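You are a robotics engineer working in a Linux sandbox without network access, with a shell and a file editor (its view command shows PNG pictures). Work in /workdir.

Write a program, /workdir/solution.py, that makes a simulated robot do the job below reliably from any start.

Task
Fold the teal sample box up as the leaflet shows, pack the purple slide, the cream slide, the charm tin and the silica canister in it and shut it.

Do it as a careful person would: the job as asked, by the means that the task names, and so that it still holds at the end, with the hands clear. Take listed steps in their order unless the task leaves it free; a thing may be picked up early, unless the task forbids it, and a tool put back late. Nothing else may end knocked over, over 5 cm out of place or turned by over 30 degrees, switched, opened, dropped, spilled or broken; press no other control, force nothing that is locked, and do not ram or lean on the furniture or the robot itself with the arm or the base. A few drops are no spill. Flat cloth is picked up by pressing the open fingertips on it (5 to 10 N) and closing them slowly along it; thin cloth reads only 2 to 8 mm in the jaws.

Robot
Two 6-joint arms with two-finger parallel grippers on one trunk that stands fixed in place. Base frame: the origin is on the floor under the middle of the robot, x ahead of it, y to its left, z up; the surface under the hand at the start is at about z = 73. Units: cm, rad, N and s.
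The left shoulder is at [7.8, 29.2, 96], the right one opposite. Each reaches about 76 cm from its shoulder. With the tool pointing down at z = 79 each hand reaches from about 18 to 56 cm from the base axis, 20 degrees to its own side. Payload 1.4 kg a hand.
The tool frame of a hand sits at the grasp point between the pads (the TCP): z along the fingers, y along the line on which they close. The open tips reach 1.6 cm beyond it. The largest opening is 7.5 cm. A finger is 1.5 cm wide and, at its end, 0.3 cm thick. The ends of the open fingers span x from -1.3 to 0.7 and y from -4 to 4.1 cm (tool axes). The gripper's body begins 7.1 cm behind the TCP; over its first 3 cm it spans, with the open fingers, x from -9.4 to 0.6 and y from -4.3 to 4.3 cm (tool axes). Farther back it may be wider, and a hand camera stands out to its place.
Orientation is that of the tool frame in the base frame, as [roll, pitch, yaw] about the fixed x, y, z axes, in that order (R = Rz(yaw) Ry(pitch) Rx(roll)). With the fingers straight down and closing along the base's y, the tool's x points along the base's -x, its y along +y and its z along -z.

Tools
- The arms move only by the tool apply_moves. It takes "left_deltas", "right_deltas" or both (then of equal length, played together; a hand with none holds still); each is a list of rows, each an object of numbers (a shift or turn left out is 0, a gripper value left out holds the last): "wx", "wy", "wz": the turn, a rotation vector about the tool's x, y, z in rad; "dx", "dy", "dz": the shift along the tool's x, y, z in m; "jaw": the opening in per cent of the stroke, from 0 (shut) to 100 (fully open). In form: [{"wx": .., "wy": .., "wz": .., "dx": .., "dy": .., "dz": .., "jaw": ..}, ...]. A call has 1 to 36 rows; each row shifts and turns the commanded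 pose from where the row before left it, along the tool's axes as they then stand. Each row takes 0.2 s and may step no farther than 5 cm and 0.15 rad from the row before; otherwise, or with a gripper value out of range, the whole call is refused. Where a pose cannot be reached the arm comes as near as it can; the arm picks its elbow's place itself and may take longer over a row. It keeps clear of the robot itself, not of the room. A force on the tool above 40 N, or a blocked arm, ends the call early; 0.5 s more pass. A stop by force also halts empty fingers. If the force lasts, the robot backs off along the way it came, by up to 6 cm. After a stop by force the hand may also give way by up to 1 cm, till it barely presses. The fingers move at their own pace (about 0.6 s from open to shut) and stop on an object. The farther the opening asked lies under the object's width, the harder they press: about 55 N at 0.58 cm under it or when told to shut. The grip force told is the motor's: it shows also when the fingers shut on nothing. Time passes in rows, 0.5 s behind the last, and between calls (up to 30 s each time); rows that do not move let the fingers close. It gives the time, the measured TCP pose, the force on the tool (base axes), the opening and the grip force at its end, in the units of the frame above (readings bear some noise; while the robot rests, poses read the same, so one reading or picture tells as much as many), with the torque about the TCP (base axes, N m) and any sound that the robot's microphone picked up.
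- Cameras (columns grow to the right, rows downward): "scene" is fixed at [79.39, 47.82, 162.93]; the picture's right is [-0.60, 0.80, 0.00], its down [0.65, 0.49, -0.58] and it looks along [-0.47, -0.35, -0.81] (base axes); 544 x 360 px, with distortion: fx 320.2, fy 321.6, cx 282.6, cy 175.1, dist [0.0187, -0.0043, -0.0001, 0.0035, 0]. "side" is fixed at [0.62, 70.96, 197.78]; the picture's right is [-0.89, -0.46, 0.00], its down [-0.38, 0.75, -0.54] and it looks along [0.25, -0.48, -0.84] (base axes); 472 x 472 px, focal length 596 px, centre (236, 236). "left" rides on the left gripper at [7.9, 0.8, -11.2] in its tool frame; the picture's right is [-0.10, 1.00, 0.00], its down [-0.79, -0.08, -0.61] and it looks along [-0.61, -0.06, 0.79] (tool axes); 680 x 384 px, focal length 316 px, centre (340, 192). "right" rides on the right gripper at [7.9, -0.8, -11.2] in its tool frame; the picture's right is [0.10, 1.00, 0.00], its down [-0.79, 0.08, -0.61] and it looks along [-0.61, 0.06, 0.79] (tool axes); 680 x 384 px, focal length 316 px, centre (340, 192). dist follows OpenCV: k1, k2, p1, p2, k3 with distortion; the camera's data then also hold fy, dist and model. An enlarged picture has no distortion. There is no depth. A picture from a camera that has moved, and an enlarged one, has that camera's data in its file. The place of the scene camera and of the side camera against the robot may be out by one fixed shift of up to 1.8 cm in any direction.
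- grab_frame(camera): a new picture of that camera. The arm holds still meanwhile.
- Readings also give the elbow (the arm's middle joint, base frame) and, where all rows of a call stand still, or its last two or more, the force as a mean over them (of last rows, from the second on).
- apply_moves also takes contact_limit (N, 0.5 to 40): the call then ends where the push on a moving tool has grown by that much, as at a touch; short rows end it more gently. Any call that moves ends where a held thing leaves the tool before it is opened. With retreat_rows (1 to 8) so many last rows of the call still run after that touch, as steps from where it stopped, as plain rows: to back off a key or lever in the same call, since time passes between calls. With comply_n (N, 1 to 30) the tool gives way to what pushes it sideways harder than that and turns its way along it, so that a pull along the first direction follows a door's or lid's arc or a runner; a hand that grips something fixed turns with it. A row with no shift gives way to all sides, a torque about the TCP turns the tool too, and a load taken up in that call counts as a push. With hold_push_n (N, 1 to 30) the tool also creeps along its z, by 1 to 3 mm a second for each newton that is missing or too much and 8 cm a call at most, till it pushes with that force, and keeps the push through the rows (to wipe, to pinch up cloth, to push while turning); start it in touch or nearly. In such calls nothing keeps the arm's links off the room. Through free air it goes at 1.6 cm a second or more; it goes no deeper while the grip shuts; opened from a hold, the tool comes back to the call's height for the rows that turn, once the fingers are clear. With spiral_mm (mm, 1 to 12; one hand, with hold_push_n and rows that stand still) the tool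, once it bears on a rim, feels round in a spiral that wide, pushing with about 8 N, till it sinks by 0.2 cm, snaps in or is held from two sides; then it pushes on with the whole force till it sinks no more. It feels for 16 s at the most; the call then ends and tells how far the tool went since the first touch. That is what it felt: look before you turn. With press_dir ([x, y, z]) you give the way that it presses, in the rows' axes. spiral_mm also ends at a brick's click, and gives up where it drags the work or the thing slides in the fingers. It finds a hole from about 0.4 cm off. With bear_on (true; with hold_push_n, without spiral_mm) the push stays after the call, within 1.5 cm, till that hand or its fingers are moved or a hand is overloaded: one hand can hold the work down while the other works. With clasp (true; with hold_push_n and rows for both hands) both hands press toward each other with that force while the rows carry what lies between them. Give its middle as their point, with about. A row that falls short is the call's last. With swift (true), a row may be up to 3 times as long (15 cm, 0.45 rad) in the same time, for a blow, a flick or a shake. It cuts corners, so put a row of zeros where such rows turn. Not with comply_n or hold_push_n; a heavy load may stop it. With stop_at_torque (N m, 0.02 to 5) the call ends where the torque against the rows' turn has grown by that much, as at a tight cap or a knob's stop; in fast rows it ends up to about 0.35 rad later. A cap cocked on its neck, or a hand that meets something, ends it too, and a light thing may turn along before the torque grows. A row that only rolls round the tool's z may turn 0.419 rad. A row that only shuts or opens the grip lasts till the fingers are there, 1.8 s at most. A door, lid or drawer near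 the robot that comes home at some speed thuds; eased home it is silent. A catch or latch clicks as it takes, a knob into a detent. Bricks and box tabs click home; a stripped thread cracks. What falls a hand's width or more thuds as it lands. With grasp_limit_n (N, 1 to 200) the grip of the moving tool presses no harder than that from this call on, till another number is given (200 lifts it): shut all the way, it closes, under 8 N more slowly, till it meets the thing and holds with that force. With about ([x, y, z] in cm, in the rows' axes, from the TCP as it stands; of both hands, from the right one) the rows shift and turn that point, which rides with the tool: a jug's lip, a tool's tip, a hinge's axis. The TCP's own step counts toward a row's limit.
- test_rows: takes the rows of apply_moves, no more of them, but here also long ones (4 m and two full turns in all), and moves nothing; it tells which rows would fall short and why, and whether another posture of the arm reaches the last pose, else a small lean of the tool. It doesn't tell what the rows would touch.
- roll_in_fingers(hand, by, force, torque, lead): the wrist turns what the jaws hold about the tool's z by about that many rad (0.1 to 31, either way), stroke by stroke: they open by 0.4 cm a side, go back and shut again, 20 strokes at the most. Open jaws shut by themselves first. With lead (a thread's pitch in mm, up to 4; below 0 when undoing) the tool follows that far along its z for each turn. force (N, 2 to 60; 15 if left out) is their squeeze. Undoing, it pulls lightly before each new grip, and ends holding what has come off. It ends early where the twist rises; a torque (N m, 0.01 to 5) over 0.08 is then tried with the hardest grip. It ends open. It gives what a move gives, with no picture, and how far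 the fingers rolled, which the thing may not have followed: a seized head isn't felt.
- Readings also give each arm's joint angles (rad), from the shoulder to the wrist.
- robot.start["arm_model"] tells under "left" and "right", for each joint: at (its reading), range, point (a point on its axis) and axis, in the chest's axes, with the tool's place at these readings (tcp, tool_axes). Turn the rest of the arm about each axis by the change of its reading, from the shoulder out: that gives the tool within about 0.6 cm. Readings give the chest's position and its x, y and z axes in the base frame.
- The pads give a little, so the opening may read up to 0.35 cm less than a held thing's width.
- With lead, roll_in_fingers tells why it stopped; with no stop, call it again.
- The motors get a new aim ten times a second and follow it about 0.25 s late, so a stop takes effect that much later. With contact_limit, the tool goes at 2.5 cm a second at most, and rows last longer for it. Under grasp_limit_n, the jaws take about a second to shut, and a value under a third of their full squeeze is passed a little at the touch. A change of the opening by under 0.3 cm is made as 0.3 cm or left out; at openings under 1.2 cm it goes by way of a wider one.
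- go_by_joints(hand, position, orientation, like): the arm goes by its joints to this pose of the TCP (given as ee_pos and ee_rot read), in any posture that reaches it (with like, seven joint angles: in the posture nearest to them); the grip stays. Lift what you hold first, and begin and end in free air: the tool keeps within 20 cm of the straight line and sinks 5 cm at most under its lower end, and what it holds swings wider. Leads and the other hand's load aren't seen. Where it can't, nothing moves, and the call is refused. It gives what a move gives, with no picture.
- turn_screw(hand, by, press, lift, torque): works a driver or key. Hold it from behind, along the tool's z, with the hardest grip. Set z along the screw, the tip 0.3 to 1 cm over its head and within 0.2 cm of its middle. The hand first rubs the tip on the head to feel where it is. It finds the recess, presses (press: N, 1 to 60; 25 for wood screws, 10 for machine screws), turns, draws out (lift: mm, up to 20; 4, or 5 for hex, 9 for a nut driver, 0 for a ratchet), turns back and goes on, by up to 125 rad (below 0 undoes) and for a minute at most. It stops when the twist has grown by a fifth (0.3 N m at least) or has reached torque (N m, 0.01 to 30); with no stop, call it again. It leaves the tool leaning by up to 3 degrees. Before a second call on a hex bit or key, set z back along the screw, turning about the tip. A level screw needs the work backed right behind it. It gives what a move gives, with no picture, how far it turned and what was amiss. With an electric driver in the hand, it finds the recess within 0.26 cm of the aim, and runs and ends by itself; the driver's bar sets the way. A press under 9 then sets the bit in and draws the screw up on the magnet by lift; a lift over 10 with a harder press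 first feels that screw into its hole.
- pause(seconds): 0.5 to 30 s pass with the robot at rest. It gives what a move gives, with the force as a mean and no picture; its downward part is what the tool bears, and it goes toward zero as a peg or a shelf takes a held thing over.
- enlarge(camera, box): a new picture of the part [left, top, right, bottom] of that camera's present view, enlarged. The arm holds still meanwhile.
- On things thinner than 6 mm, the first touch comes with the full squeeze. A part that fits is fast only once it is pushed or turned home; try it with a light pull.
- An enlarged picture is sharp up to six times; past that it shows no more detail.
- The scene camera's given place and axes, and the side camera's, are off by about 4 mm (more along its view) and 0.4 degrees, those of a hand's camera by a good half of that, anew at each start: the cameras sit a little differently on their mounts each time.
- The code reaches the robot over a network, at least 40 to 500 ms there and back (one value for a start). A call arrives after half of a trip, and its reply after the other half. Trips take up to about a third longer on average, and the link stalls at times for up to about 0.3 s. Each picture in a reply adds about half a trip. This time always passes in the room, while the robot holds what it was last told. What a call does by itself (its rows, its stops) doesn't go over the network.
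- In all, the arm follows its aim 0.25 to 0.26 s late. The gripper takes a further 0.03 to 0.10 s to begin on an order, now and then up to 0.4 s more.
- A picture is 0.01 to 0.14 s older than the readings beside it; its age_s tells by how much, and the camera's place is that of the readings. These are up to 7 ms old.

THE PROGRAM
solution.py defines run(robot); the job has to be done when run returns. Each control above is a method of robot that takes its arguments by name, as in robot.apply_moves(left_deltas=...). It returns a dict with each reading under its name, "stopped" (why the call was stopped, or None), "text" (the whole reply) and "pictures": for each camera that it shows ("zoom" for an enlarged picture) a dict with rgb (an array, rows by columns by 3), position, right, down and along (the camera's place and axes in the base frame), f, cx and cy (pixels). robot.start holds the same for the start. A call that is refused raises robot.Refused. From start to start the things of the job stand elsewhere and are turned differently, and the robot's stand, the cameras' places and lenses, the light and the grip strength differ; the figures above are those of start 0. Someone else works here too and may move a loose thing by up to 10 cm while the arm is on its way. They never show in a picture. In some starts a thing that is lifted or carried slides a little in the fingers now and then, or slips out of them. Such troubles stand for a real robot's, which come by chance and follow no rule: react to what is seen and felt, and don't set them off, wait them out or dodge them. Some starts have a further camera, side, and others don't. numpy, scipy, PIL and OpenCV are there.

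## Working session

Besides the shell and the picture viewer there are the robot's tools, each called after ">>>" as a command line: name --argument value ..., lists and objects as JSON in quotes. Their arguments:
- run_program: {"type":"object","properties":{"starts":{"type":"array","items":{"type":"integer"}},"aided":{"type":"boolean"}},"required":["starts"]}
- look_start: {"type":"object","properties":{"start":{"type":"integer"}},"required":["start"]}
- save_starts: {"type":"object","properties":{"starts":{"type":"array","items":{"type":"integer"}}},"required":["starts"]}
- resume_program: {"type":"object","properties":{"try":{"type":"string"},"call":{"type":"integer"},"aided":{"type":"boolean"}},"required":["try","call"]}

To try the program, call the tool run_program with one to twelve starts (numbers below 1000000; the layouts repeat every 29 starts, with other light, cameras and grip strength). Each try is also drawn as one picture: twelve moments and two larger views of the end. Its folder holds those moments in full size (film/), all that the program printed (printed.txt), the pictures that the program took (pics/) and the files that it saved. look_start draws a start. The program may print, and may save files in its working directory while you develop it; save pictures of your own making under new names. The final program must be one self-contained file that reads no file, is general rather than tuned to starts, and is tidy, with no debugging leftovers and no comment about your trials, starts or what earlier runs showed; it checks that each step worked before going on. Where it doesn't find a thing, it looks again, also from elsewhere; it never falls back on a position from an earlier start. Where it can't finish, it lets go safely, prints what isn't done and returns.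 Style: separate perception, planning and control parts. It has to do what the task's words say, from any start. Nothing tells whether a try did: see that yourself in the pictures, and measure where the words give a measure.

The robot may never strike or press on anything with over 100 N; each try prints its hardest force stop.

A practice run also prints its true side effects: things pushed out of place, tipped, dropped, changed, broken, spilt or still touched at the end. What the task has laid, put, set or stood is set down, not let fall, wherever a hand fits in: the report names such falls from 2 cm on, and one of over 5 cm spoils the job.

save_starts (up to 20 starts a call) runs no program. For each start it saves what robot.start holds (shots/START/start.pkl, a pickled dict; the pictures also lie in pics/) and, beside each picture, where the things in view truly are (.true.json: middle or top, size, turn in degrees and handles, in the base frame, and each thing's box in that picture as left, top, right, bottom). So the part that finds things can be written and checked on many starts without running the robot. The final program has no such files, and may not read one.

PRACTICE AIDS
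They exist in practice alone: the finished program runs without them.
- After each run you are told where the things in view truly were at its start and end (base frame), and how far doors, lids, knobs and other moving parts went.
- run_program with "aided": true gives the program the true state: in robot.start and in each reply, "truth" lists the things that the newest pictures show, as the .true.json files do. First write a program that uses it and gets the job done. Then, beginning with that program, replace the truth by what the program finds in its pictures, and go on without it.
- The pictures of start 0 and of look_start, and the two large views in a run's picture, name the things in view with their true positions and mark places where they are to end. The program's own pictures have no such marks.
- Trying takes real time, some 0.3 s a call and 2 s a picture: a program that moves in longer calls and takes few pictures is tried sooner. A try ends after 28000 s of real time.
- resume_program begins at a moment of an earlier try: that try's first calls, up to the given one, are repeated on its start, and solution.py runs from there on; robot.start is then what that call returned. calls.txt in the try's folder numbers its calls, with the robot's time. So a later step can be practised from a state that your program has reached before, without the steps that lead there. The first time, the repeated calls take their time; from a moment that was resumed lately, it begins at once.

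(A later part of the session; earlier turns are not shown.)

```bash
cd /workdir && cat src/b_perception.py
```

```text
# ======================================================================================================
# Perception: pictures
# ======================================================================================================

def sampled(image, pixels):
    u, v = np.moveaxis(pixels.astype(np.float32), -1, 0)
    return cv2.remap(image, u, v, cv2.INTER_LINEAR, borderMode=cv2.BORDER_REPLICATE)


def read_pose(reading, hand):
    return pose(reading[hand + "_ee_pos"], Rotation.from_euler("xyz", reading[hand + "_ee_rot"]).as_matrix())


def camera_pose(picture):
    axes = Rotation.from_matrix(np.stack([picture[key] for key in ("right", "down", "along")], 1))
    return pose(picture["position"], axes.as_matrix())


class View:
    """A hand camera's picture, its pose (axes: right, down, along) and the arms' readings."""

    def __init__(self, camera, picture, joints, openings):
        self.camera, self.joints, self.openings = camera, dict(joints), dict(openings)
        self.rgb, self.focal = picture["rgb"], picture["f"]
        self.centre = np.array([picture["cx"], picture["cy"]]) - 0.5
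        if "dist" in picture:
            lens, ideal = (np.array([[self.focal, 0, self.centre[0]], [0, fy, self.centre[1]], [0, 0, 1]])
                           for fy in (picture["fy"], self.focal))
            self.rgb = cv2.undistort(self.rgb, lens, np.array(picture["dist"], float), None, ideal)
        self.told = self.pose = camera_pose(picture)
        self.size = np.array(self.rgb.shape[1::-1])
        red, green, blue = np.moveaxis(cv2.GaussianBlur(self.rgb.astype(np.float32), (0, 0), 0.7), -1, 0)
        self.teal = np.minimum(green, 1.15 * blue) - red
        self.tint = self.teal / (green + 20)
        self.hidden = self.blank_mask()

    @cached_property
    def tones(self):
        return Tones(self)

    def shrunk(self, factor):
        small = copy.copy(self)
        small.focal, small.centre = self.focal / factor, self.centre / factor
        small.rgb, small.tint, small.hidden = (image[::factor, ::factor] for image in (self.rgb, self.tint, self.hidden))
        return small

    def blank_mask(self):
        return np.zeros(self.rgb.shape[:2], np.uint8)

    def local(self, points):
        return moved(inverse(self.pose), points)

    def pixels(self, points):
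        local = self.local(points)
        return local[..., :2] / np.maximum(local[..., 2:], 0.5) * self.focal + self.centre

    def shows(self, points, border=4):
        pixels = self.pixels(points)
        return (self.local(points)[..., 2] > 3) & ((pixels > border) & (pixels < self.size - 1 - border)).all(-1)

    def on_level(self, pixels, z):
        """Where the rays through these pixels meet a level plane."""
        slopes = (np.asarray(pixels, float) - self.centre) / self.focal
        rays = slopes @ self.pose[:3, :2].T + self.pose[:3, 2]
        return self.pose[:3, 3] + rays * (z - self.pose[2, 3]) / rays[..., 2:]

    def paint(self, mask, corners, value=1):
        """Fills a polygon in space, as far as it lies before the camera."""
        local, kept = self.local(corners), []
        for a, b in zip(local, np.roll(local, -1, 0)):
            if a[2] >= 1:
                kept.append(a)
            if (a[2] >= 1) != (b[2] >= 1):
                kept.append(a + (b - a) * (1 - a[2]) / (b[2] - a[2]))
        if len(kept) > 2:
            kept = np.array(kept)
            pixels = kept[:, :2] / kept[:, 2:] * self.focal + self.centre
            cv2.fillPoly(mask, [np.round(pixels * 8).astype(np.int32)], value, cv2.LINE_8, 3)

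    def hide(self, points):
        """Marks the hull of these points as hiding what lies behind."""
        points = points[self.local(points)[:, 2] > 0.7]
        if len(points) > 2:
            cv2.fillConvexPoly(self.hidden, cv2.convexHull(self.pixels(points).astype(np.int32)), 1)


def finger_corners(opening, side):
    return np.array([(x, side * (opening / 2 + y), z) for x, y, z in (
        (0.4, -0.1, 1.7), (-1.3, -0.1, 1.7), (0.4, 0.4, 1.7), (-1.3, 0.4, 1.7), (0.6, -0.1, -7),
        (0.6, 2.7, -6), (0.6, 2.7, -8), (-9, 2.7, -7), (-9, -0.1, -7))])


PALM_CORNERS = np.array(list(itertools.product((0.8, -9.4), (-5.5, 5.5), (-6.6, -10))), float)
BALL = unit([p for p in itertools.product((-1, 0, 1), repeat=3) if any(p)])


def hide_arms(view, belief):
    view.hidden[:] = 0
    for hand, arm in belief.arms.items():
        tool, joints, _ = arm.chain(belief.actual(hand, view.joints[hand]))
        for side in (1, -1):
            view.hide(moved(tool, finger_corners(view.openings[hand], side)))
        view.hide(moved(tool, PALM_CORNERS))
        if hand != view.camera:
            links = [*joints[1:5], moved(tool, (-4.4, 0, -10)), moved(tool, (8.5, 0, -12.5))]
            for a, b, radius in zip(links, links[1:], (6, 6, 5.5, 5.5, 4)):
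                view.hide(np.vstack([a + radius * BALL, b + radius * BALL]))
    view.hidden = cv2.dilate(view.hidden, np.ones((7, 7), np.uint8))


# ======================================================================================================
# Perception: the edges of the box
# ======================================================================================================

def blank_chart():
    """The flat blank drawn in millimetres, each panel with its number from 1 on."""
    chart = np.zeros((700, 700), np.uint8)
    for i, panel in enumerate(PANELS.values()):
        cv2.fillPoly(chart, [np.round(panel.outline * 10 + 350).astype(np.int32)], i + 1)
    return chart


def panel_at(points):
    """The index of the panel at points of the flat blank; -1 beside it."""
    u, v = np.clip(np.round(points[:, :2] * 10 + 350), 0, 699).astype(int).T
    return CHART[v, u].astype(int) - 1


def rim_samples():
    rims = [edge_samples(panel.outline, 0.5) for panel in PANELS.values()]
    owners = np.concatenate([np.full(len(points), i) for i, (points, _) in enumerate(rims)])
    return *map(np.vstack, zip(*rims)), owners


CHART = blank_chart()
RIM_POINTS, RIM_DIRECTIONS, RIM_OWNERS = rim_samples()
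RIM_IS_CUT = panel_at(RIM_POINTS + 0.3 * RIM_DIRECTIONS[:, ::-1] * (1, -1)) < 0
RIM_IS_CUT |= np.isin(RIM_OWNERS, [i for i, name in enumerate(PANELS) if "ear" in name]) & (abs(RIM_POINTS[:, 1]) > 7.4)
MOVED_BY = np.array([[crease in creases_under(name) for crease in CREASES] for name in PANELS])


@dataclass
class Edges:
    """Points at which the box's teal ends in a picture, with their panels and their outward normals (pixels)."""
    points: np.ndarray
    owners: np.ndarray
    normals: np.ndarray


def covered(box, eye, points):
    """Whether a panel lies between the eye and each point."""
    hits = np.zeros(len(points), bool)
    for i, name in enumerate(PANELS):
        to_panel = inverse(box.frames[name])
        start, rays = moved(to_panel, eye), (points - eye) @ to_panel[:3, :3].T
        share = (CARD * (start[2] > 0) - start[2]) / (rays[:, 2] + 1e-9)
        hits |= (share > 0) & (share < 0.992) & (panel_at(start + share[:, None] * rays) == i)
    return hits


def silhouette(view, box):
    mask = view.blank_mask()
    for name, panel in PANELS.items():
        view.paint(mask, moved(box.frames[name], lifted(panel.outline, CARD / 2)))
    return mask


def outline(view, box, inside=True):
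    """The box's silhouette and, inside of it, the card's cut edges, which are brown."""
    eye = view.pose[:3, 3]
    points, along, outward, through = np.zeros((4, len(RIM_POINTS), 3))
    for i, name in enumerate(PANELS):
        frame, own = box.frames[name], RIM_OWNERS == i
        face = CARD if moved(inverse(frame), eye)[2] > CARD / 2 else 0
        points[own] = moved(frame, lifted(RIM_POINTS[own], face))
        along[own] = RIM_DIRECTIONS[own] @ frame[:3, :2].T
        outward[own], through[own] = np.cross(along[own], frame[:3, 2]), frame[:3, 2] * (CARD - 2 * face)
    pixels = view.pixels(points)
    normals = unit((view.pixels(points + 0.05 * along) - pixels)[:, ::-1] * (1, -1) + 1e-9)
    width = ((view.pixels(points + through) - pixels) * normals).sum(1)
    cut = RIM_IS_CUT & ((outward * (eye - points)).sum(1) > 0) & (abs(width) > 1.6) & inside
    normals *= np.sign(np.where(cut, width, ((view.pixels(points + 0.05 * outward) - pixels) * normals).sum(1)))[:, None]
    across = sampled(silhouette(view, box), pixels[:, None] + normals[:, None] * np.array([-2.5, 3, 4, 5.5])[:, None])
    kept = view.shows(points) & (across[:, 0] > 0) & (cut | ~across[:, 1:].any(1))
    kept &= sampled(view.hidden, pixels[None])[0] == 0
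    if inside:
        kept[kept] = ~(covered(box, eye, (points + cut[:, None] * through / 2)[kept]) & across[kept, 1:].any(1))
    return Edges(points[kept], RIM_OWNERS[kept], normals[kept])


def edge_offsets(view, edges, reach):
    """How far out (pixels) the step from teal to something else lies at each point, and if there is one."""
    if not len(edges.points):
        return np.zeros(0), np.zeros(0, bool)
    steps = np.arange(-reach - 3, reach + 3.01, 0.5)
    pixels = view.pixels(edges.points)[:, None] + edges.normals[:, None] * steps[:, None]
    teal, tint, hidden = (sampled(image, pixels) for image in (view.teal, view.tint, view.hidden))
    inner, outer, steps = tint[:, :-8], np.minimum(tint[:, 6:-2], tint[:, 8:]), steps[4:-4]
    drop = np.where((inner > 0.17) & (outer < 0.6 * inner) & (hidden[:, 8:] == 0), teal[:, 2:-6] - teal[:, 6:-2], 0)
    best = np.argmax(np.cbrt(np.maximum(drop - 3, 0)) * (1 - 0.5 * abs(steps) / (reach + 1)), 1).clip(1, len(steps) - 2)
    for _ in range(3):
        a, b, c = (drop[np.arange(len(best)), best + k] for k in (-1, 0, 1))
        best = (best + (c > b) - (a > b) * 1).clip(1, len(steps) - 2)
    a, b, c = (drop[np.arange(len(best)), best + k] for k in (-1, 0, 1))
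    return steps[best] + 0.5 * np.clip(0.5 * (a - c) / np.minimum(a - 2 * b + c, -1e-6), -1, 1), b > 6


def agreement(view, box):
    """Counts the edge points that the picture bears out, less those that it does not."""
    offsets, found = edge_offsets(view, outline(view, box), 5)
    return (found * np.exp(-(offsets / 3) ** 2) - 0.4).sum()


def climbed(score, place, strides):
    """The best score and place (x, y, yaw) that hill climbing finds."""
    best = score(place)
    for stride in strides:
        for _ in range(8):
            tries = place + stride * np.vstack([np.eye(3), -np.eye(3)]) * (1, 1, 5)
            scores = [score(p) for p in tries]
            if max(scores) <= best:
                break
            best, place = max(scores), tries[np.argmax(scores)]
    return best, place


def likeliest_place(view, box, anywhere):
    """The place at which a box of this shape covers the most teal: near its last one, or anywhere."""
    small = view.shrunk(4)
    worth = np.where(small.tint > 0.17, 1.0, -1.0) * (small.hidden == 0)

    def score(place):
        return worth[silhouette(small, box.at(place)) > 0].sum()

    if anywhere:
        guesses = np.array(list(itertools.product((34, 42, 50), (-12, 0, 12), range(0, 360, 20))), float)
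    else:
        guesses = place_of(box.place) + list(itertools.product((-7, 0, 7), (-7, 0, 7), (-20, 0, 20)))
    guesses = sorted(guesses, key=score, reverse=True)[:10 if anywhere else 3]
    rough = max((climbed(score, guess, (3, 1.5)) for guess in guesses), key=lambda result: result[0])[1]
    return climbed(score, rough, (0.8, 0.4))[1]


# ======================================================================================================
# Perception: one Kalman filter for the errors of arms and cameras and for the state of the box
# ======================================================================================================

PLAY = np.radians([0.12, 0.15, 0.15, 0.3, 0.3, 0.3])
PLAY_RANGE = 0.8


@dataclass
class Fit:
    """A state that suits a picture, the panels of the edge points sought in it, and which of them were there."""
    mean: np.ndarray
    cov: np.ndarray
    box: Box
    owners: np.ndarray
    fitting: np.ndarray

    def share(self):
        return self.fitting.sum() / max(1, len(self.fitting))

    def score(self):
        return (self.fitting - 0.4).sum()

    def shows(self, name):
        """Whether the edges that hang on this crease were made out."""
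        fitting = self.fitting[MOVED_BY[self.owners, CREASES.index(name)]]
        return fitting.sum() >= max(7, 0.6 * len(fitting))


class Belief:
    """Holds each joint's fixed offset and its changing play, the cameras' mounts, and the box."""

    def __init__(self, start):
        self.arms = {hand: Kinematics(start, hand) for hand in HANDS}
        self.cameras = {hand: inverse(read_pose(start, hand)) @ camera_pose(start["pictures"][hand]) for hand in HANDS}
        spreads = {"place": (50, 50, 90), "creases": [0.3] * len(CREASES)}
        for hand in HANDS:
            spreads[hand, "offset"] = np.radians([1.2, 1.5, 1.7, 2.2, 2, 2])
            spreads[hand, "play"] = PLAY
            spreads[hand, "mount"] = [0.2] * 3 + [0.005] * 3
        ends = np.cumsum([len(spread) for spread in spreads.values()])
        self.slots = {key: slice(end - len(spreads[key]), end) for key, end in zip(spreads, ends)}
        self.mean = np.zeros(ends[-1])
        self.cov = np.diag(np.concatenate(list(spreads.values())) ** 2)
        self.last_joints = {hand: np.zeros(6) for hand in HANDS}

    def __getitem__(self, key):
        return self.mean[self.slots[key]]

    @property
    def box(self):
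        return Box(flat_pose(*self["place"]), dict(zip(CREASES, self["creases"])))

    def nearness(self, hand, joints):
        """How much of the play that was seen last still holds at these joints."""
        distance = np.linalg.norm(joints - self.last_joints[hand], axis=-1, keepdims=True)
        return np.exp(-(distance / PLAY_RANGE) ** 2)

    def joint_errors(self, hand, joints):
        return self[hand, "offset"] + self[hand, "play"] * self.nearness(hand, joints) + self.arms[hand].sag(joints)

    def actual(self, hand, joints):
        return joints + self.joint_errors(hand, joints)

    def forget(self, index, spread, value=None):
        """Sets entries anew, with no tie to what was known."""
        index = np.atleast_1d(np.arange(len(self.mean))[index])
        self.cov[index] = self.cov[:, index] = 0
        self.cov[index, index] = np.square(spread)
        if value is not None:
            self.mean[index] = value

    def expect(self, angles, spread):
        for name, angle in angles.items():
            self.forget(self.slots["creases"].start + CREASES.index(name), spread, angle)

    def spread(self, name):
        return math.sqrt(np.diag(self.cov)[self.slots["creases"]][CREASES.index(name)])

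    def loosen(self, key, spread):
        slot = self.slots[key]
        self.cov[slot, slot] += np.diag(np.square(spread))

    def carry_play(self, hand, joints):
        slot, kept = self.slots[hand, "play"], self.nearness(hand, joints)[0]
        self.mean[slot] *= kept
        self.cov[slot] *= kept
        self.cov[:, slot] *= kept
        self.loosen((hand, "play"), PLAY * math.sqrt(1.05 - kept ** 2))
        self.last_joints[hand] = joints

    def locate(self, view):
        """Sets the view's camera pose; returns how it shifts and turns with each entry of the state."""
        hand, slopes = view.camera, np.zeros((6, len(self.mean)))
        arm, joints, mount = self.arms[hand], self.actual(hand, view.joints[hand]), self[hand, "mount"]
        view.pose = arm.tool(joints) @ inverse(arm.tool(view.joints[hand])) @ view.told @ pose(mount[:3], turned(mount[3:]))
        for part in ("offset", "play"):
            slopes[:, self.slots[hand, part]] = arm.jacobian(joints, view.pose[:3, 3])
        slopes[:, self.slots[hand, "mount"]] = np.kron(np.eye(2), view.pose[:3, :3])
        return slopes

    def edge_slopes(self, view, box, edges, camera_slopes):
        """How each edge point moves along its normal with each entry of the state."""
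        local, points = view.local(edges.points), edges.points
        depthwise = -(edges.normals * local[:, :2]).sum(1) / local[:, 2]
        gradient = (np.c_[edges.normals, depthwise] * view.focal / local[:, 2:]) @ view.pose[:3, :3].T
        slopes = -np.c_[gradient, np.cross(points - view.pose[:3, 3], gradient)] @ camera_slopes

        def turning(point, axis):
            return np.radians(np.cross(points - point, gradient) @ axis)

        slopes[:, self.slots["place"]] = np.c_[gradient[:, :2], turning(box.place[:3, 3], EZ)]
        folds = np.stack([turning(*box.crease(name)) for name in CREASES], 1)
        slopes[:, self.slots["creases"]] = folds * MOVED_BY[edges.owners]
        return slopes

    def fit(self, view, guess, reaches):
        """Iterated update from a first guess, with edges sought ever nearer; changes nothing yet."""
        prior, root = self.mean, np.linalg.cholesky(self.cov + 1e-12 * np.eye(len(self.mean)))
        whitened = np.linalg.solve(root, guess - prior)
        for reach in reaches:
            self.mean = prior + root @ whitened
            box, camera_slopes = self.box, self.locate(view)
            edges = outline(view, box, inside=reach <= 8)
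            offsets, found = edge_offsets(view, edges, reach)
            slopes, step = self.edge_slopes(view, box, edges, camera_slopes) @ root, 0 * whitened
            for scale in max(0.5, reach / 5) * np.array([2, 2, 1, 1, 1, 1]):
                weights = found / (12 * (scale ** 2 + (offsets - slopes @ step) ** 2))
                information = slopes.T @ (slopes * weights[:, None]) + np.eye(len(prior))
                step = np.linalg.solve(information, slopes.T @ (weights * offsets) - whitened)
            whitened = whitened + step
        self.mean = prior + root @ whitened
        self.locate(view)
        fit = Fit(self.mean, root @ np.linalg.solve(information, root.T), self.box, edges.owners,
                  found & (abs(offsets - slopes @ step) < 1.6))
        self.mean = prior
        return fit

    def with_best_angle(self, view, fit, name):
        """A guess with one crease at the angle that suits the picture best."""
        index = self.slots["creases"].start + CREASES.index(name)
        expected, spread = self.mean[index], math.sqrt(self.cov[index, index])
        angles = np.arange(max(-20 if "ear" in name else 0, expected - 3 * spread), min(130, expected + 3 * spread), 2.5)
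        guess = fit.mean.copy()
        guess[index] = max(angles, key=lambda angle: agreement(view, fit.box.folded({name: angle}))
                           - ((angle - expected) / spread) ** 2 / 2)
        return guess

    def settled(self, view, guess):
        """Fits the whole, then each crease that is in doubt."""
        fit = max((self.fit(view, guess, (30, 20, 12, 8, 8, 5, 3)[first:]) for first in (0, 2, 3)), key=Fit.score)
        doubtful = [name for name in CREASES if self.spread(name) > 3]
        for name in doubtful:
            fit = self.fit(view, self.with_best_angle(view, fit, name), (5, 3))
        return self.fit(view, fit.mean, (3,))

    def update(self, view, anywhere=False):
        """Takes a hand camera's picture in, if the box can be made out in it; returns the fit or None."""
        self.carry_play(view.camera, view.joints[view.camera])
        self.locate(view)
        hide_arms(view, self)
        fit = None if anywhere else self.settled(view, self.mean)
        if not fit or fit.share() < 0.7:
            self.locate(view)
            guess, known = self.mean.copy(), self.cov.copy()
            guess[self.slots["place"]] = likeliest_place(view, self.box, anywhere)
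            self.loosen("place", (50, 50, 500) if anywhere else (5, 5, 15))
            elsewhere, self.cov = self.settled(view, guess), known
            if not fit or elsewhere.fitting.sum() > 1.3 * fit.fitting.sum() + 20:
                fit = elsewhere
        good = fit.share() > 0.6 and fit.fitting.sum() > 15
        if good:
            self.mean, self.cov = fit.mean, fit.cov
        self.locate(view)
        return fit if good else None


# ======================================================================================================
# Perception: the samples and the table
# ======================================================================================================

class Tones:
    """Which pixels of a view show the bare table, and which the samples' colours."""

    def __init__(self, view):
        red, green, blue = np.moveaxis(np.log(cv2.GaussianBlur(view.rgb.astype(np.float32), (0, 0), 1) + 4), -1, 0)
        shade = np.dstack([red - green, blue - green, green])
        brown = (abs(shade[..., :2] - (0.21, -0.23)) < 0.12).all(-1) & (view.hidden == 0)
        shade -= np.median(shade[brown], 0) if brown.any() else (0.21, -0.23, 4.7)
        plain = (abs(shade) < (0.06, 0.07, 0.6)).all(-1) & brown
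        sums = cv2.blur(np.dstack([shade, 1 + 0 * red]) * plain[..., None], (161, 161))
        redness, blueness, brightness = np.moveaxis(shade - sums[..., :3] / (sums[..., 3:] + 0.02), -1, 0)
        self.bare = (abs(redness) < 0.065) & (abs(blueness) < 0.085) & (brightness < 0.3)
        self.purple = (blueness > 0.33) & (redness > -0.25) & (brightness < 0.4)
        self.pale = ~self.bare & (redness > -0.3) & (abs(blueness - 0.15) < 0.27) & (brightness > -0.2) & ~self.purple
        self.pink = self.pale & (redness > -0.08) & (blueness > 0.17)


def figure(view, sample):
    """The sample's silhouette in a view; of the tin only the top, since its side mirrors the table."""
    mask = view.blank_mask()
    for part in sample.parts:
        shown = part[part[:, 2] > 0] if sample.parts is TIN else part
        pixels = view.pixels(moved(flat_pose(*sample.place), shown))
        cv2.fillConvexPoly(mask, cv2.convexHull(np.round(pixels * 8).astype(np.int32)), 1, cv2.LINE_8, 3)
    return mask


def blob_places(view, coloured, sample):
    """First guesses from the patches of a sample's colour that have about its size."""
    count, labels, stats, _ = cv2.connectedComponentsWithStats(cv2.erode(coloured.astype(np.uint8), np.ones((3, 3))))
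    for i in np.flatnonzero(stats[1:, cv2.CC_STAT_AREA] > 25) + 1:
        points = view.on_level(np.argwhere(labels == i)[::3, ::-1], TABLE + 1.8)
        spreads, axes = np.linalg.eigh(np.cov(points[:, :2].T))
        length = 4 * math.sqrt(spreads[1])
        if view.local(points)[:, 2].min() > 5 and (7 < length < 19 if sample.is_slide else 1.5 < length < 6):
            yield np.array([*points.mean(0)[:2], heading(axes[:, 1]) + 90])


def sightings(view, box, sample):
    """The places at which a view may show the sample, each with its credibility from 0 to 1."""
    tones, visible = view.tones, view.hidden == 0
    coloured = (tones.purple if "purple" in sample.name else tones.pale) & visible
    worth = (2 * coloured.astype(np.float32) - 1) * visible
    ground = tones.bare | (silhouette(view, box) > 0) & ~coloured

    def score(place):
        mask = figure(view, sample.at(place))
        return cv2.mean(worth, mask)[0] * cv2.countNonZero(mask)

    guesses = list(blob_places(view, coloured, sample))
    if sample.place is not None and view.shows(sample.cloud()).mean() > 0.5:
        guesses.append(sample.place)
    for guess in guesses:
        fits = [climbed(score, guess + (0, 0, turn), (0.8, 0.3, 0.1)) for turn in ((0, 180) if sample.is_slide else (0,))]
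        seen = sample.at(max(fits, key=lambda fit: fit[0])[1] * (1, 1, sample.is_slide))
        mask, cloud = figure(view, seen), seen.cloud()
        shown = view.shows(cloud) & (sampled(view.hidden, view.pixels(cloud)[None])[0] == 0)
        distance = cv2.distanceTransform(1 - mask, cv2.DIST_L2, 3) * view.local(cloud)[:, 2].mean() / view.focal
        inside, ring = (mask > 0) & visible, (distance > 0.3) & (distance < 1.2) & visible
        if shown.mean() > 0.5 and inside.any() and ring.any():
            pink = tones.pink[inside].mean()
            hue = 0.6 + 0.4 * pink if sample.parts is TIN else 1 - 0.7 * pink
            yield shown.mean() * coloured[inside].mean() * ground[ring].mean() * hue, seen


def best_sighting(views, box, sample, plausible):
    """The sample where the views agree on it most, or None."""
    found = [(weight, seen) for view in views for weight, seen in sightings(view, box, sample)
             if weight > 0.55 and plausible(seen)]

    def support(sighting):
        return sighting[0] + sum(weight ** 2 for weight, seen in found if seen.distance(sighting[1]) < 3)

    return max(found, key=support)[1] if found else None


CELL = 0.5
CELLS = np.stack(np.meshgrid(np.arange(5, 95, CELL), np.arange(-80, 80, CELL), [TABLE], indexing="ij"), -1)[:, :, 0]


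def cells_near(points, distance):
    return cKDTree(points[:, :2]).query(CELLS[..., :2], distance_upper_bound=distance)[0] < distance


class Table:
    """The table's near edge and right end, and what stands on it besides the things of the job."""

    def __init__(self, views, known):
        seen = bare = 0
        for view in views:
            pixels = view.pixels(CELLS)
            shown = view.shows(CELLS, 0) & (sampled(view.hidden, pixels) == 0) & (unit(view.pose[:3, 3] - CELLS)[..., 2] > 0.45)
            seen, bare = seen + shown, bare + shown * sampled(view.tones.bare.astype(np.uint8), pixels)
        share, known = bare / np.maximum(seen, 1), cells_near(known, 2)
        self.frame = self.corner((2 * share - 1) * (seen > 0) * ~known * (CELLS[..., 0] < 62))
        taken = (share < 0.25) & (seen > 0) & ~known & (self.inset(CELLS) > 2)
        taken = cv2.morphologyEx(taken.astype(np.uint8), cv2.MORPH_OPEN, np.ones((7, 7))) > 0
        self.obstacles = self.relief(taken)
        self.free = CELLS[(seen > 0) & ~taken & (self.inset(CELLS) > 0)]

    @staticmethod
    def corner(worth):
        """The frame whose first quadrant takes in the most worth."""
        def best(yaw):
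            local = CELLS[..., :2].reshape(-1, 2) @ rotation(EZ, yaw)[:2, :2]
            bins = np.arange(5, 75, CELL), np.arange(-85, 70, CELL)
            sums = np.histogram2d(*local.T, bins, weights=worth.ravel())[0][::-1, ::-1].cumsum(0).cumsum(1)[::-1, ::-1]
            i, j = np.unravel_index(sums.argmax(), sums.shape)
            return sums.max(), flat_pose(0, 0, yaw) @ pose((bins[0][i], bins[1][j], 0))

        return max(map(best, np.arange(-8, 8.1, 0.5)), key=lambda result: result[0])[1]

    def relief(self, taken):
        """Points on the obstacles: what stands at the back is taken to be tall and to lean away, the rest to be low."""
        behind = moved(inverse(self.frame), CELLS)[..., 0] > 37
        low = taken & (np.cumsum(taken & ~behind, 0) > 0) & (np.cumsum(np.diff(taken, axis=0, prepend=0) > 0, 0) == 1)
        heights = np.where(low, 7, np.minimum(2 * CELL * np.cumsum(taken & ~low, 0), 35))
        rim = taken & (cv2.erode(taken.astype(np.uint8), np.ones((3, 3))) == 0)
        points = CELLS + heights[..., None] * EZ
        return np.vstack([points[::4, ::4][taken[::4, ::4]], points[rim][::3], CELLS[rim & low][::3] + 3 * EZ])

    def inset(self, points):
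        """How far points lie in from the table's edges."""
        return moved(inverse(self.frame), points)[..., :2].min(-1)
```

```bash
cd /workdir && sed -n 1,400p src/c_planning.py
```

```text
# ======================================================================================================
# Planning: strokes of a hand, and how well they fit
# ======================================================================================================

MOST_LAG = np.array([0.16, 0.16, 0.16, 0.19, 0.18, 0.18])  # rad; a joint that lags much more counts as blocked
FULL_GRIP = 200


@dataclass
class Aim:
    """A waypoint: the tool's true pose, and the force that it is to exert there with its point `at`."""
    pose: np.ndarray
    opening: float
    box: Box = None  # the shape of the box by then
    push: np.ndarray = (0, 0, 0)
    at: np.ndarray = (0, 0, FINGER_TIP)
    pace: float = 1.0  # cm a row on the way there
    wait: int = 0  # still rows once there
    grip: float = FULL_GRIP
    feel: bool = False  # whether to check there if the push was right


@dataclass
class Stroke:
    """The waypoints of one hand from free air to free air; its fingers may touch the named panels."""
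    hand: str
    aims: list
    touches: tuple = ()
    merit: float = 0.0
    margin: float = 0.0  # room that it needs beyond the usual
    joints: np.ndarray = None


def displaced(stroke, motion):
    """The same stroke on something that has moved."""
    return replace(stroke, aims=[replace(aim, pose=motion @ aim.pose, push=motion[:3, :3] @ aim.push) for aim in stroke.aims])


def commanded_joints(belief, hand, aims):
    """The joint commands that bring the soft, miscalibrated arm to the aims, their least margin,
    and by what factor the hardest push is more than the arm can give."""
    arm = belief.arms[hand]
    joints, margin = arm.solve(np.array([aim.pose for aim in aims]))
    torques = arm.torques(joints, [aim.at for aim in aims], [aim.push for aim in aims])
    strain = np.maximum(1, (abs(torques) * MOTOR_GIVE / MOST_LAG).max(1, keepdims=True))
    torques /= strain
    joints = joints - belief.joint_errors(hand, joints - belief[hand, "offset"]) + torques * (MOTOR_GIVE + LINK_GIVE)
    if margin.min() < 0 or abs(np.diff(joints, axis=0)).max(initial=0) > 1.6:
        return joints, -1, strain.max()
    return joints, arm.solve(arm.tool(joints))[1].min(), strain.max()


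def finger_distance(points, opening):
    """Lower bound of the distance from points in the tool's frame to the wedge-shaped fingers."""
    x, y, back = points[:, 0], abs(points[:, 1]) - opening / 2, FINGER_TIP - points[:, 2]
    return np.max([-y, (y - 0.3 - 0.32 * back) * 0.95, x - 0.7, (-1.3 - 0.93 * back - x) * 0.73, -back, back - 9], 0)


def body_distance(points):
    def to_block(centre, half):
        return np.linalg.norm(np.maximum(abs(points - centre) - half, 0), axis=1)

    return np.minimum(to_block((-4.4, 0, -13.1), (5, 4.5, 6)), to_block((5, 0, -13), (5.5, 2.4, 2.6)))


BODY_CORNERS = np.array([*itertools.product((0.6, -9.4), (-4.5, 4.5), (-7.1, -19)),
                         *itertools.product((10.5,), (-2.4, 2.4), (-10.4, -15.6))])


def hand_points(aim):
    """Points on the surface of the hand at an aim."""
    fingers = [(x, side * (aim.opening / 2 + y), FINGER_TIP - back) for side in (1, -1) for back in np.arange(9)
               for x in np.linspace(0.7, -1.3 - 0.93 * back, 2 + back // 2) for y in (0, 0.3 + 0.32 * back)]
    body = itertools.product(np.linspace(0.6, -9.4, 4), np.linspace(-4.5, 4.5, 4), np.linspace(-7.1, -19, 5))
    camera = itertools.product((3, 6, 8.5, 10.5), (-2.4, 0, 2.4), (-10.4, -13, -15.6))
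    return moved(aim.pose, [*fingers, *body, *camera])


def hand_room(stroke, points):
    """Least room between a hand along its stroke and some points."""
    local = [(moved(inverse(aim.pose), points), aim.opening) for aim in stroke.aims]
    return min(min(finger_distance(p, opening).min(), body_distance(p).min()) for p, opening in local)


def clearance(stroke, obstacles):
    """Least room (cm) between the hand and all that it is not to touch."""
    room = 9.0
    for aim in stroke.aims:
        to_tool = inverse(aim.pose)
        others = moved(to_tool, np.vstack([aim.box.cloud(without=stroke.touches), obstacles]))
        everything = np.vstack([others, moved(to_tool, aim.box.cloud())])
        room = min(room, finger_distance(others, aim.opening).min() + 0.8, body_distance(everything).min() - 0.3,
                   moved(aim.pose, BODY_CORNERS)[:, 2].min() - TABLE - 0.5, 9 * (moved(aim.pose, TIP)[2] - TABLE + 0.3))
    return room


LINK_RADII = np.repeat([6.4, 6.4, 3.5], 5)


def link_points(arm, joints):
    """Points along the forearm, the wrist and the hand."""
    _, points, axes = arm.chain(joints)
    ends = np.concatenate([points[:, 2:5], points[:, 4:5] + 14 * axes[:, 5:]], 1)
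    shares = np.linspace(0, 1, 5)[:, None]
    return (ends[:, :3, None] + np.diff(ends, axis=1)[:, :, None] * shares).reshape(len(joints), -1, 3)


def trunk_room(arm, joints):
    points = link_points(arm, joints)
    return (np.hypot(np.maximum(points[..., 0] - 18, 0), np.maximum(points[..., 2] - 87, 0)) - LINK_RADII * 0.8).min()


def arm_room(belief, first, second):
    a, b = (link_points(belief.arms[stroke.hand], stroke.joints).reshape(-1, len(LINK_RADII), 1, 3)
            for stroke in (first, second))
    distances = np.linalg.norm(a[:, None] - b.swapaxes(1, 2), axis=-1)
    return (distances - LINK_RADII - LINK_RADII[:, None]).min()


def comfort(room, enough):
    """Zero where there is room enough, falling to -1 where there is none."""
    return -max(0.0, 1 - room / enough) ** 2


def ranked(belief, strokes, obstacles, keep=40):
    """The strokes that can be made, best first."""
    reachable = []
    for stroke in strokes:
        stroke.joints, margin, strain = commanded_joints(belief, stroke.hand, stroke.aims)
        if margin > 0.03:
            stroke.merit -= 4 * (strain - 1)
            stroke.merit += comfort(margin, 0.2) + comfort(trunk_room(belief.arms[stroke.hand], stroke.joints), 3)
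            reachable.append(stroke)
    clear = []
    for stroke in sorted(reachable, key=lambda stroke: -stroke.merit):
        room = clearance(stroke, obstacles) - stroke.margin
        if room > 0:
            stroke.merit += comfort(room, 1.5)
            clear.append(stroke)
        if len(clear) == keep:
            break
    return sorted(clear, key=lambda stroke: -stroke.merit)


def best_pairs(belief, strokes, holding, obstacles):
    """Pairs of a stroke and a hold of the other hand that leaves room for it, best first."""
    strokes, pairs = ranked(belief, strokes, obstacles, 20), []
    for hand in {stroke.hand for stroke in strokes}:
        holds = ranked(belief, holding(other(hand)), obstacles, 150)
        for stroke in (stroke for stroke in strokes if stroke.hand == hand and holds):
            swept = np.vstack([aim.box.cloud(without=holds[0].touches) for aim in stroke.aims[::3]])
            for hold in holds:
                room = arm_room(belief, stroke, replace(hold, joints=hold.joints[-1:]))
                if room > -1:
                    lever = np.linalg.norm(hold.aims[-1].pose[:2, 3] - stroke.aims[2].pose[:2, 3])
                    pairs.append((stroke.merit + hold.merit + comfort(room, 7) - lever / 100, stroke, hold, swept))
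    for _, stroke, hold, swept in sorted(pairs, key=lambda pair: -pair[0]):
        if clearance(replace(hold, aims=hold.aims[-1:]), swept) > 0.4 and hand_room(stroke, hand_points(hold.aims[-1])) > 2:
            yield stroke, hold


def route(arm, start, goal, obstacles, enough):
    """Free-air poses from one pose to another: up, across with the joints turning evenly, and down."""
    def above(end, height):
        inward = unit((arm.foot - end[:3, 3]) * (1, 1, 0))
        rises = np.array([shifted(end, max(0, height - less - end[2, 3]) * EZ + pull * inward)
                          for less in (0, 3, 6) for pull in (0, 2, 4, 7)] + [end])
        return rises[np.argmax(np.append(arm.solve(rises[:-1])[1] > 0.03, True))]

    best = None
    for height in TABLE + np.array([12, 16, 21, 26, 32]):
        first, last = (arm.solve(above(end, height))[0] for end in (start, goal))
        poses = arm.tool(np.linspace(first, last, 2 + int(abs(last - first).max() / 0.2)))
        room = min(hand_room(Stroke("", [Aim(T, opening) for T in poses]), obstacles) for opening in (0, FULL_OPENING))
        if best is None or room > best[0] + 0.3:
            best = room, [*poses, goal]
        if room > enough:
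            break
    return best[1]


SIGHT_LINES = np.array([toward(bearing) * cos(elevation) + EZ * sin(elevation) for elevation in (85, 72, 60, 48)
                        for bearing in range(0, 360, 90 if elevation > 80 else 30)])


def viewing_strokes(belief, box, points, context, distances, liking):
    """Poses from which a hand's camera sees the points, and as much of their context, past its own fingers.

    `liking` gives the merits of directions from the points to the camera.
    """
    middle = points.mean(0)
    views = list(itertools.product(SIGHT_LINES, distances, range(0, 360, 30)))
    cameras = np.array([pose(middle + distance * line, tool_axes(-line, toward(roll + 1)) @ rotation(EX, -19))
                        for line, distance, roll in views])

    def shown(some):
        local = np.einsum("cpi,cij->cpj", some - cameras[:, None, :3, 3], cameras[:, :3, :3])
        u, v = np.moveaxis(local[..., :2] / np.maximum(local[..., 2:], 1), -1, 0)
        return ((abs(u) < 0.98) & (abs(v) < 0.56) & ((v < -0.17) | (abs(u) > 0.48 + 1.1 * v))).mean(1)

    merits = 3 * shown(points) + shown(context) + liking(np.array([line for line, _, _ in views]))
    for hand in HANDS:
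        tools = cameras @ inverse(belief.cameras[hand])
        joints, margin = belief.arms[hand].solve(tools)
        worth = np.where((margin > 0.1) & (tools[:, 2, 3] > TABLE + 7), merits - abs(joints[:, 4:]).sum(1) / 12, -np.inf)
        for i in np.argsort(-worth)[:40]:
            if np.isfinite(worth[i]):
                yield Stroke(hand, [Aim(tools[i], FULL_OPENING, box)], merit=worth[i], margin=2.5)


# ======================================================================================================
# Planning: the ways to fold
# ======================================================================================================

FOLDING_MOMENT = 0.55  # N cm for each cm of a crease's length


def panel_width(name):
    """How far the free edge lies from the crease, across the panel's middle."""
    panel = PANELS[name]
    reaches = (panel.outline - panel.hinge) @ np.array([-panel.axis[1], panel.axis[0]])
    return reaches[0 if name == "inner" else reaches.argmax()]


def lowest_corner(R):
    """The tool's x of that corner of a fingertip which hangs lowest."""
    return 0.3 if R[2, 0] < 0 else -1.2


def leaning(up, out, axis, lean, flip):
    """Fingers down, closing across the crease, and leaning along it."""
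    return rotation(out, lean) @ tool_axes(-up, flip * axis)


def lifting_strokes(box, name, places):
    """Raises a flat panel a little: one finger presses beside the crease, the other grips the free edge.

    The first pinch has only the card's thickness to hold on to; the second gets under the raised edge.
    """
    point, axis, out, up = box.fold_axes(name)
    span = panel_width(name) + 1.0
    wide = span + 0.6
    for hand, along, lean, flip, swing in itertools.product(HANDS, places, (-28, -15, 0, 15, 28), (1, -1), (32, 28)):
        R = leaning(up, out, axis, lean, flip)
        outer = np.sign(R[:, 1] @ out)
        foot = point + along * axis - 1.0 * out + CARD / 2 * up

        def aim(width, angle, opening, height=0.0, press=0, share=0.0, **more):
            tip = np.array([lowest_corner(R), -outer * width / 2, FINGER_TIP])
            return Aim(tool_pose(foot + height * up, rotation(axis, angle) @ R, tip), opening,
                       box.folded({name: max(angle, 0)}), -press * up, tip + outer * share * width * EY, **more)

        def pinch(press, grip, angle, wait):
            held = dict(press=press, grip=grip)
            return [aim(wide, -2, wide, height=0.3, pace=1.5), aim(wide, -2, wide, press=press / 2, share=0.5),
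                    aim(wide, -2, wide, press=press, share=0.3, wait=1, pace=1.5),
                    aim(span, -2, 0, share=0.3, wait=7, **held), aim(span, 5, 0, **held),
                    aim(span, angle / 2, 0, **held), aim(span, angle, 0, wait=wait, **held),
                    aim(wide - 0.5, angle, wide, press=press / 3, wait=1, pace=2.5),
                    aim(wide, angle - 4, wide, height=1, pace=2), aim(wide, 10, wide, height=1.5, pace=2.5)]

        aims = [aim(wide, 0, wide, height=4), *pinch(25, 12, 20, 3), *pinch(17, 8, swing, 3),
                aim(wide, 5, wide, height=5, pace=2.5)]
        yield Stroke(hand, aims, touched_with(name), merit=(swing - 32) / 20 - abs(lean) / 200)


def touched_with(name):
    return (*creases_under(name), "base", *children(name))


def children(name):
    return [child for child in CREASES if name in creases_under(child)[1:]]


def rest_angle(folded_to):
    """Where a crease springs back to from this angle."""
    return 0.56 * folded_to


def crease_moment(name, angle, rest):
    """What it takes (N cm) to bend a crease to this angle from where it rests."""
    panel = PANELS[name]
    springy = max(15, 0.75 * rest)
    return FOLDING_MOMENT * np.ptp(panel.outline @ panel.axis) * np.clip((angle - rest) / springy, 0, 1)


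def sweeping_strokes(box, name, places, end, depth, presses=(), outermost=None, tilts=(20, 10, 0)):
    """Folds a raised panel over with the pad of the trailing finger, presses it down if told, and eases it back.

    Where more panels follow, the pad slides under the outermost one like a ramp, so that they do not buckle.
    """
    point, axis, out, up = box.fold_axes(name)
    outermost = outermost or name
    edge = box.crease(outermost)[0] + panel_width(outermost) * np.cross(box.direction(EZ, outermost), axis) - point
    width, first = math.hypot(edge @ out, edge @ up), math.degrees(math.atan2(edge @ up, edge @ out))
    for hand, along, tilt, lean, flip in itertools.product(HANDS, places, tilts, (-30, -15, 0, 15, 30), (1, -1)):
        R = rotation(axis, -tilt) @ leaning(up, out, axis, lean, flip)
        tip = np.array([lowest_corner(R), np.sign(R[:, 1] @ out) * FULL_OPENING / 2, FINGER_TIP])
        down = -up * cos(tilt) - out * sin(tilt)

        def aim(angle, rest, aside=np.zeros(3), **more):
            radial, normal = out * cos(angle) + up * sin(angle), up * cos(angle) - out * sin(angle)
            if angle < 90 - tilt:
                offset, lever = (width - 0.2) * radial + min(depth, (width * sin(angle) - 0.1) / cos(tilt)) * down, width
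            else:
                offset, lever = (width - depth) * radial - CARD / 2 * normal, width - depth
            push = normal * crease_moment(name, angle, rest) / lever - 1.5 * up * (width * sin(angle) < 1.2)
            return Aim(tool_pose(point + along * axis + offset + aside, R, tip), FULL_OPENING,
                       box.folded({name: angle}), push, tip, **more)

        rest = rest_angle(end)
        ready = aim(first, first, (1.4 + 1.6 * sin(tilt)) * out)
        aims = [raised(ready, 5), ready]
        aims += [aim(angle, first, pace=0.7, feel=angle > 60) for angle in first + (end - first) * np.linspace(0, 1, 11) ** 1.3]
        aims += [aim(end, first, feel=True, wait=2)]
        way = unit(0.4 * unit(aims[-1].push) + 0.6 * R[:, 2] - 0.3 * EZ)
        aims += [replace(aims[-1], push=press * way, feel=False, wait=3) for press in presses]
        aims += [aim(angle, rest, pace=0.5 if presses else 1) for angle in np.linspace(end, rest - 14, 6)[1:]]
        aims += [aim(rest - 14, rest, -(depth + 0.5) * down, pace=2)]
        aims += [raised(aims[-1], 3)]
        yield Stroke(hand, aims, touched_with(name), merit=(tilt - tilts[0]) / 60 - abs(lean) / 300)


SHUT_FINGERS = np.array([(x, side * (0.3 + 0.32 * back), FINGER_TIP - back) for back in np.arange(0, 7, 0.25)
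                         for x in np.linspace(0.5, -1.3 - 0.93 * back, 4) for side in (1, -1)])
TIP = np.array([0, 0, FINGER_TIP])


def touching(box, name, R, spot, rest, off=0.0, **more):
    """The aim at which the shut fingers, their tip over a spot (x, y) of a panel, meet its outer face."""
    frame, panel = box.frames[name], PANELS[name]
    local = (SHUT_FINGERS - TIP) @ R.T @ frame[:3, :3] + (*spot, 0)
    over = ((local[:, :2] > panel.outline.min(0)) & (local[:, :2] < panel.outline.max(0))).all(1)
    first = np.argmax(np.where(over, local[:, 2], -9))
    lever = np.cross(local[first] - (*panel.hinge, 0), EZ) @ (*panel.axis, 0)
    push = frame[:3, 2] * crease_moment(name, box.angles[name], rest) / max(lever, 2)
    tip = moved(frame, (*spot, -local[first, 2] - off))
    return Aim(tool_pose(tip, R, TIP), 0, box, push, SHUT_FINGERS[first], **more)


def raised(aim, by, **changes):
    return replace(aim, **dict(pose=shifted(aim.pose, by * EZ), push=np.zeros(3), wait=0, pace=2, feel=False) | changes)


def ear_strokes(box, name, end):
    """Carries an ear round its upright crease, then stands its side wall up again.

    The fingers meet the ear low and far out: a push high up would tip the wall in and jam the ear on the floor.
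    """
    side, first = PANELS[name].parent, box.angles[name]
    box = box.folded({side: 84})
    point, axis, out, inward = box.fold_axes(name)
    sx, sy = np.sign(PANELS[name].hinge)
    for hand, lean, overhang, facing in itertools.product(HANDS, (18, 27, 36), (-15, -5, 5, 15, 25), (50, 75, 100, 125)):
        fingers = -EZ - out * math.tan(math.radians(lean)) - inward * (1, 1, 0) * math.tan(math.radians(overhang))
        R = tool_axes(fingers, rotation(axis, facing) @ inward)

        def on_ear(angle, rest, **more):
            height, radius = (np.interp(angle, (40, 100), ends) for ends in ((1.7, 3.0), (4.5, 4.2)))
            spot = sx * (HALF_LENGTH + height), sy * (7.33 + radius)
            return touching(box.folded({name: angle}), name, R, spot, rest, **more)

        def on_side(angle, **more):
            return touching(box.folded({side: angle, name: rest}), side, R, (sx * 14.8, sy * 4.5), 80, **more)

        rest = rest_angle(end)
        ready = on_ear(first, first, off=1.8)
        aims = [raised(ready, 6), ready]
        aims += [on_ear(angle, first, pace=0.7, feel=angle > 60) for angle in np.linspace(first, end, 9)]
        aims += [on_ear(end, first, feel=True, wait=2)]
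        aims += [on_ear(angle, rest) for angle in np.linspace(end, rest - 25, 5)[1:]]
        ready = on_side(66, off=0.7)
        aims += [raised(aims[-1], 4.5), raised(ready, 3.2), ready, on_side(100, pace=0.7, wait=1), on_side(72, off=0.5, pace=0.5)]
        aims += [raised(aims[-1], 4)]
        contact = moved(inverse(aims[3].box.frames[name]) @ aims[3].pose, aims[3].at)
        tipping = (abs(contact[0]) - HALF_LENGTH) / (abs(contact[1]) - 7.33)
        yield Stroke(hand, aims, (side, *children(side)), merit=-2 * max(0, tipping - 0.4) - abs(facing - 75) / 200 - abs(overhang + 5) / 150)


def righting_strokes(box, side):
    """Stands a side wall up that leans outward."""
    point, axis, out, up = box.fold_axes(side)
    for hand, along, tilt, lean, flip in itertools.product(HANDS, (-3, 0, 3), (20, 10, 0), (-25, 0, 25), (1, -1)):
        R = rotation(axis, -tilt) @ leaning(up, out, axis, lean, flip)

        def aim(angle, **more):
            return touching(box.folded({side: angle}), side, R, (np.sign(PANELS[side].hinge[0]) * 14.8, along), 80, **more)

        ready = aim(box.angles[side] - 5, off=1)
        aims = [raised(ready, 4), ready, aim(90, pace=0.7), aim(101, pace=0.7, wait=1), aim(75, off=0.5, pace=0.5)]
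        yield Stroke(hand, aims + [raised(aims[-1], 4)], (side, *children(side)),
                     merit=tilt / 100 - abs(lean) / 200)


FRONT = ("front", "top", "inner")


def rolling_strokes(box, places):
```

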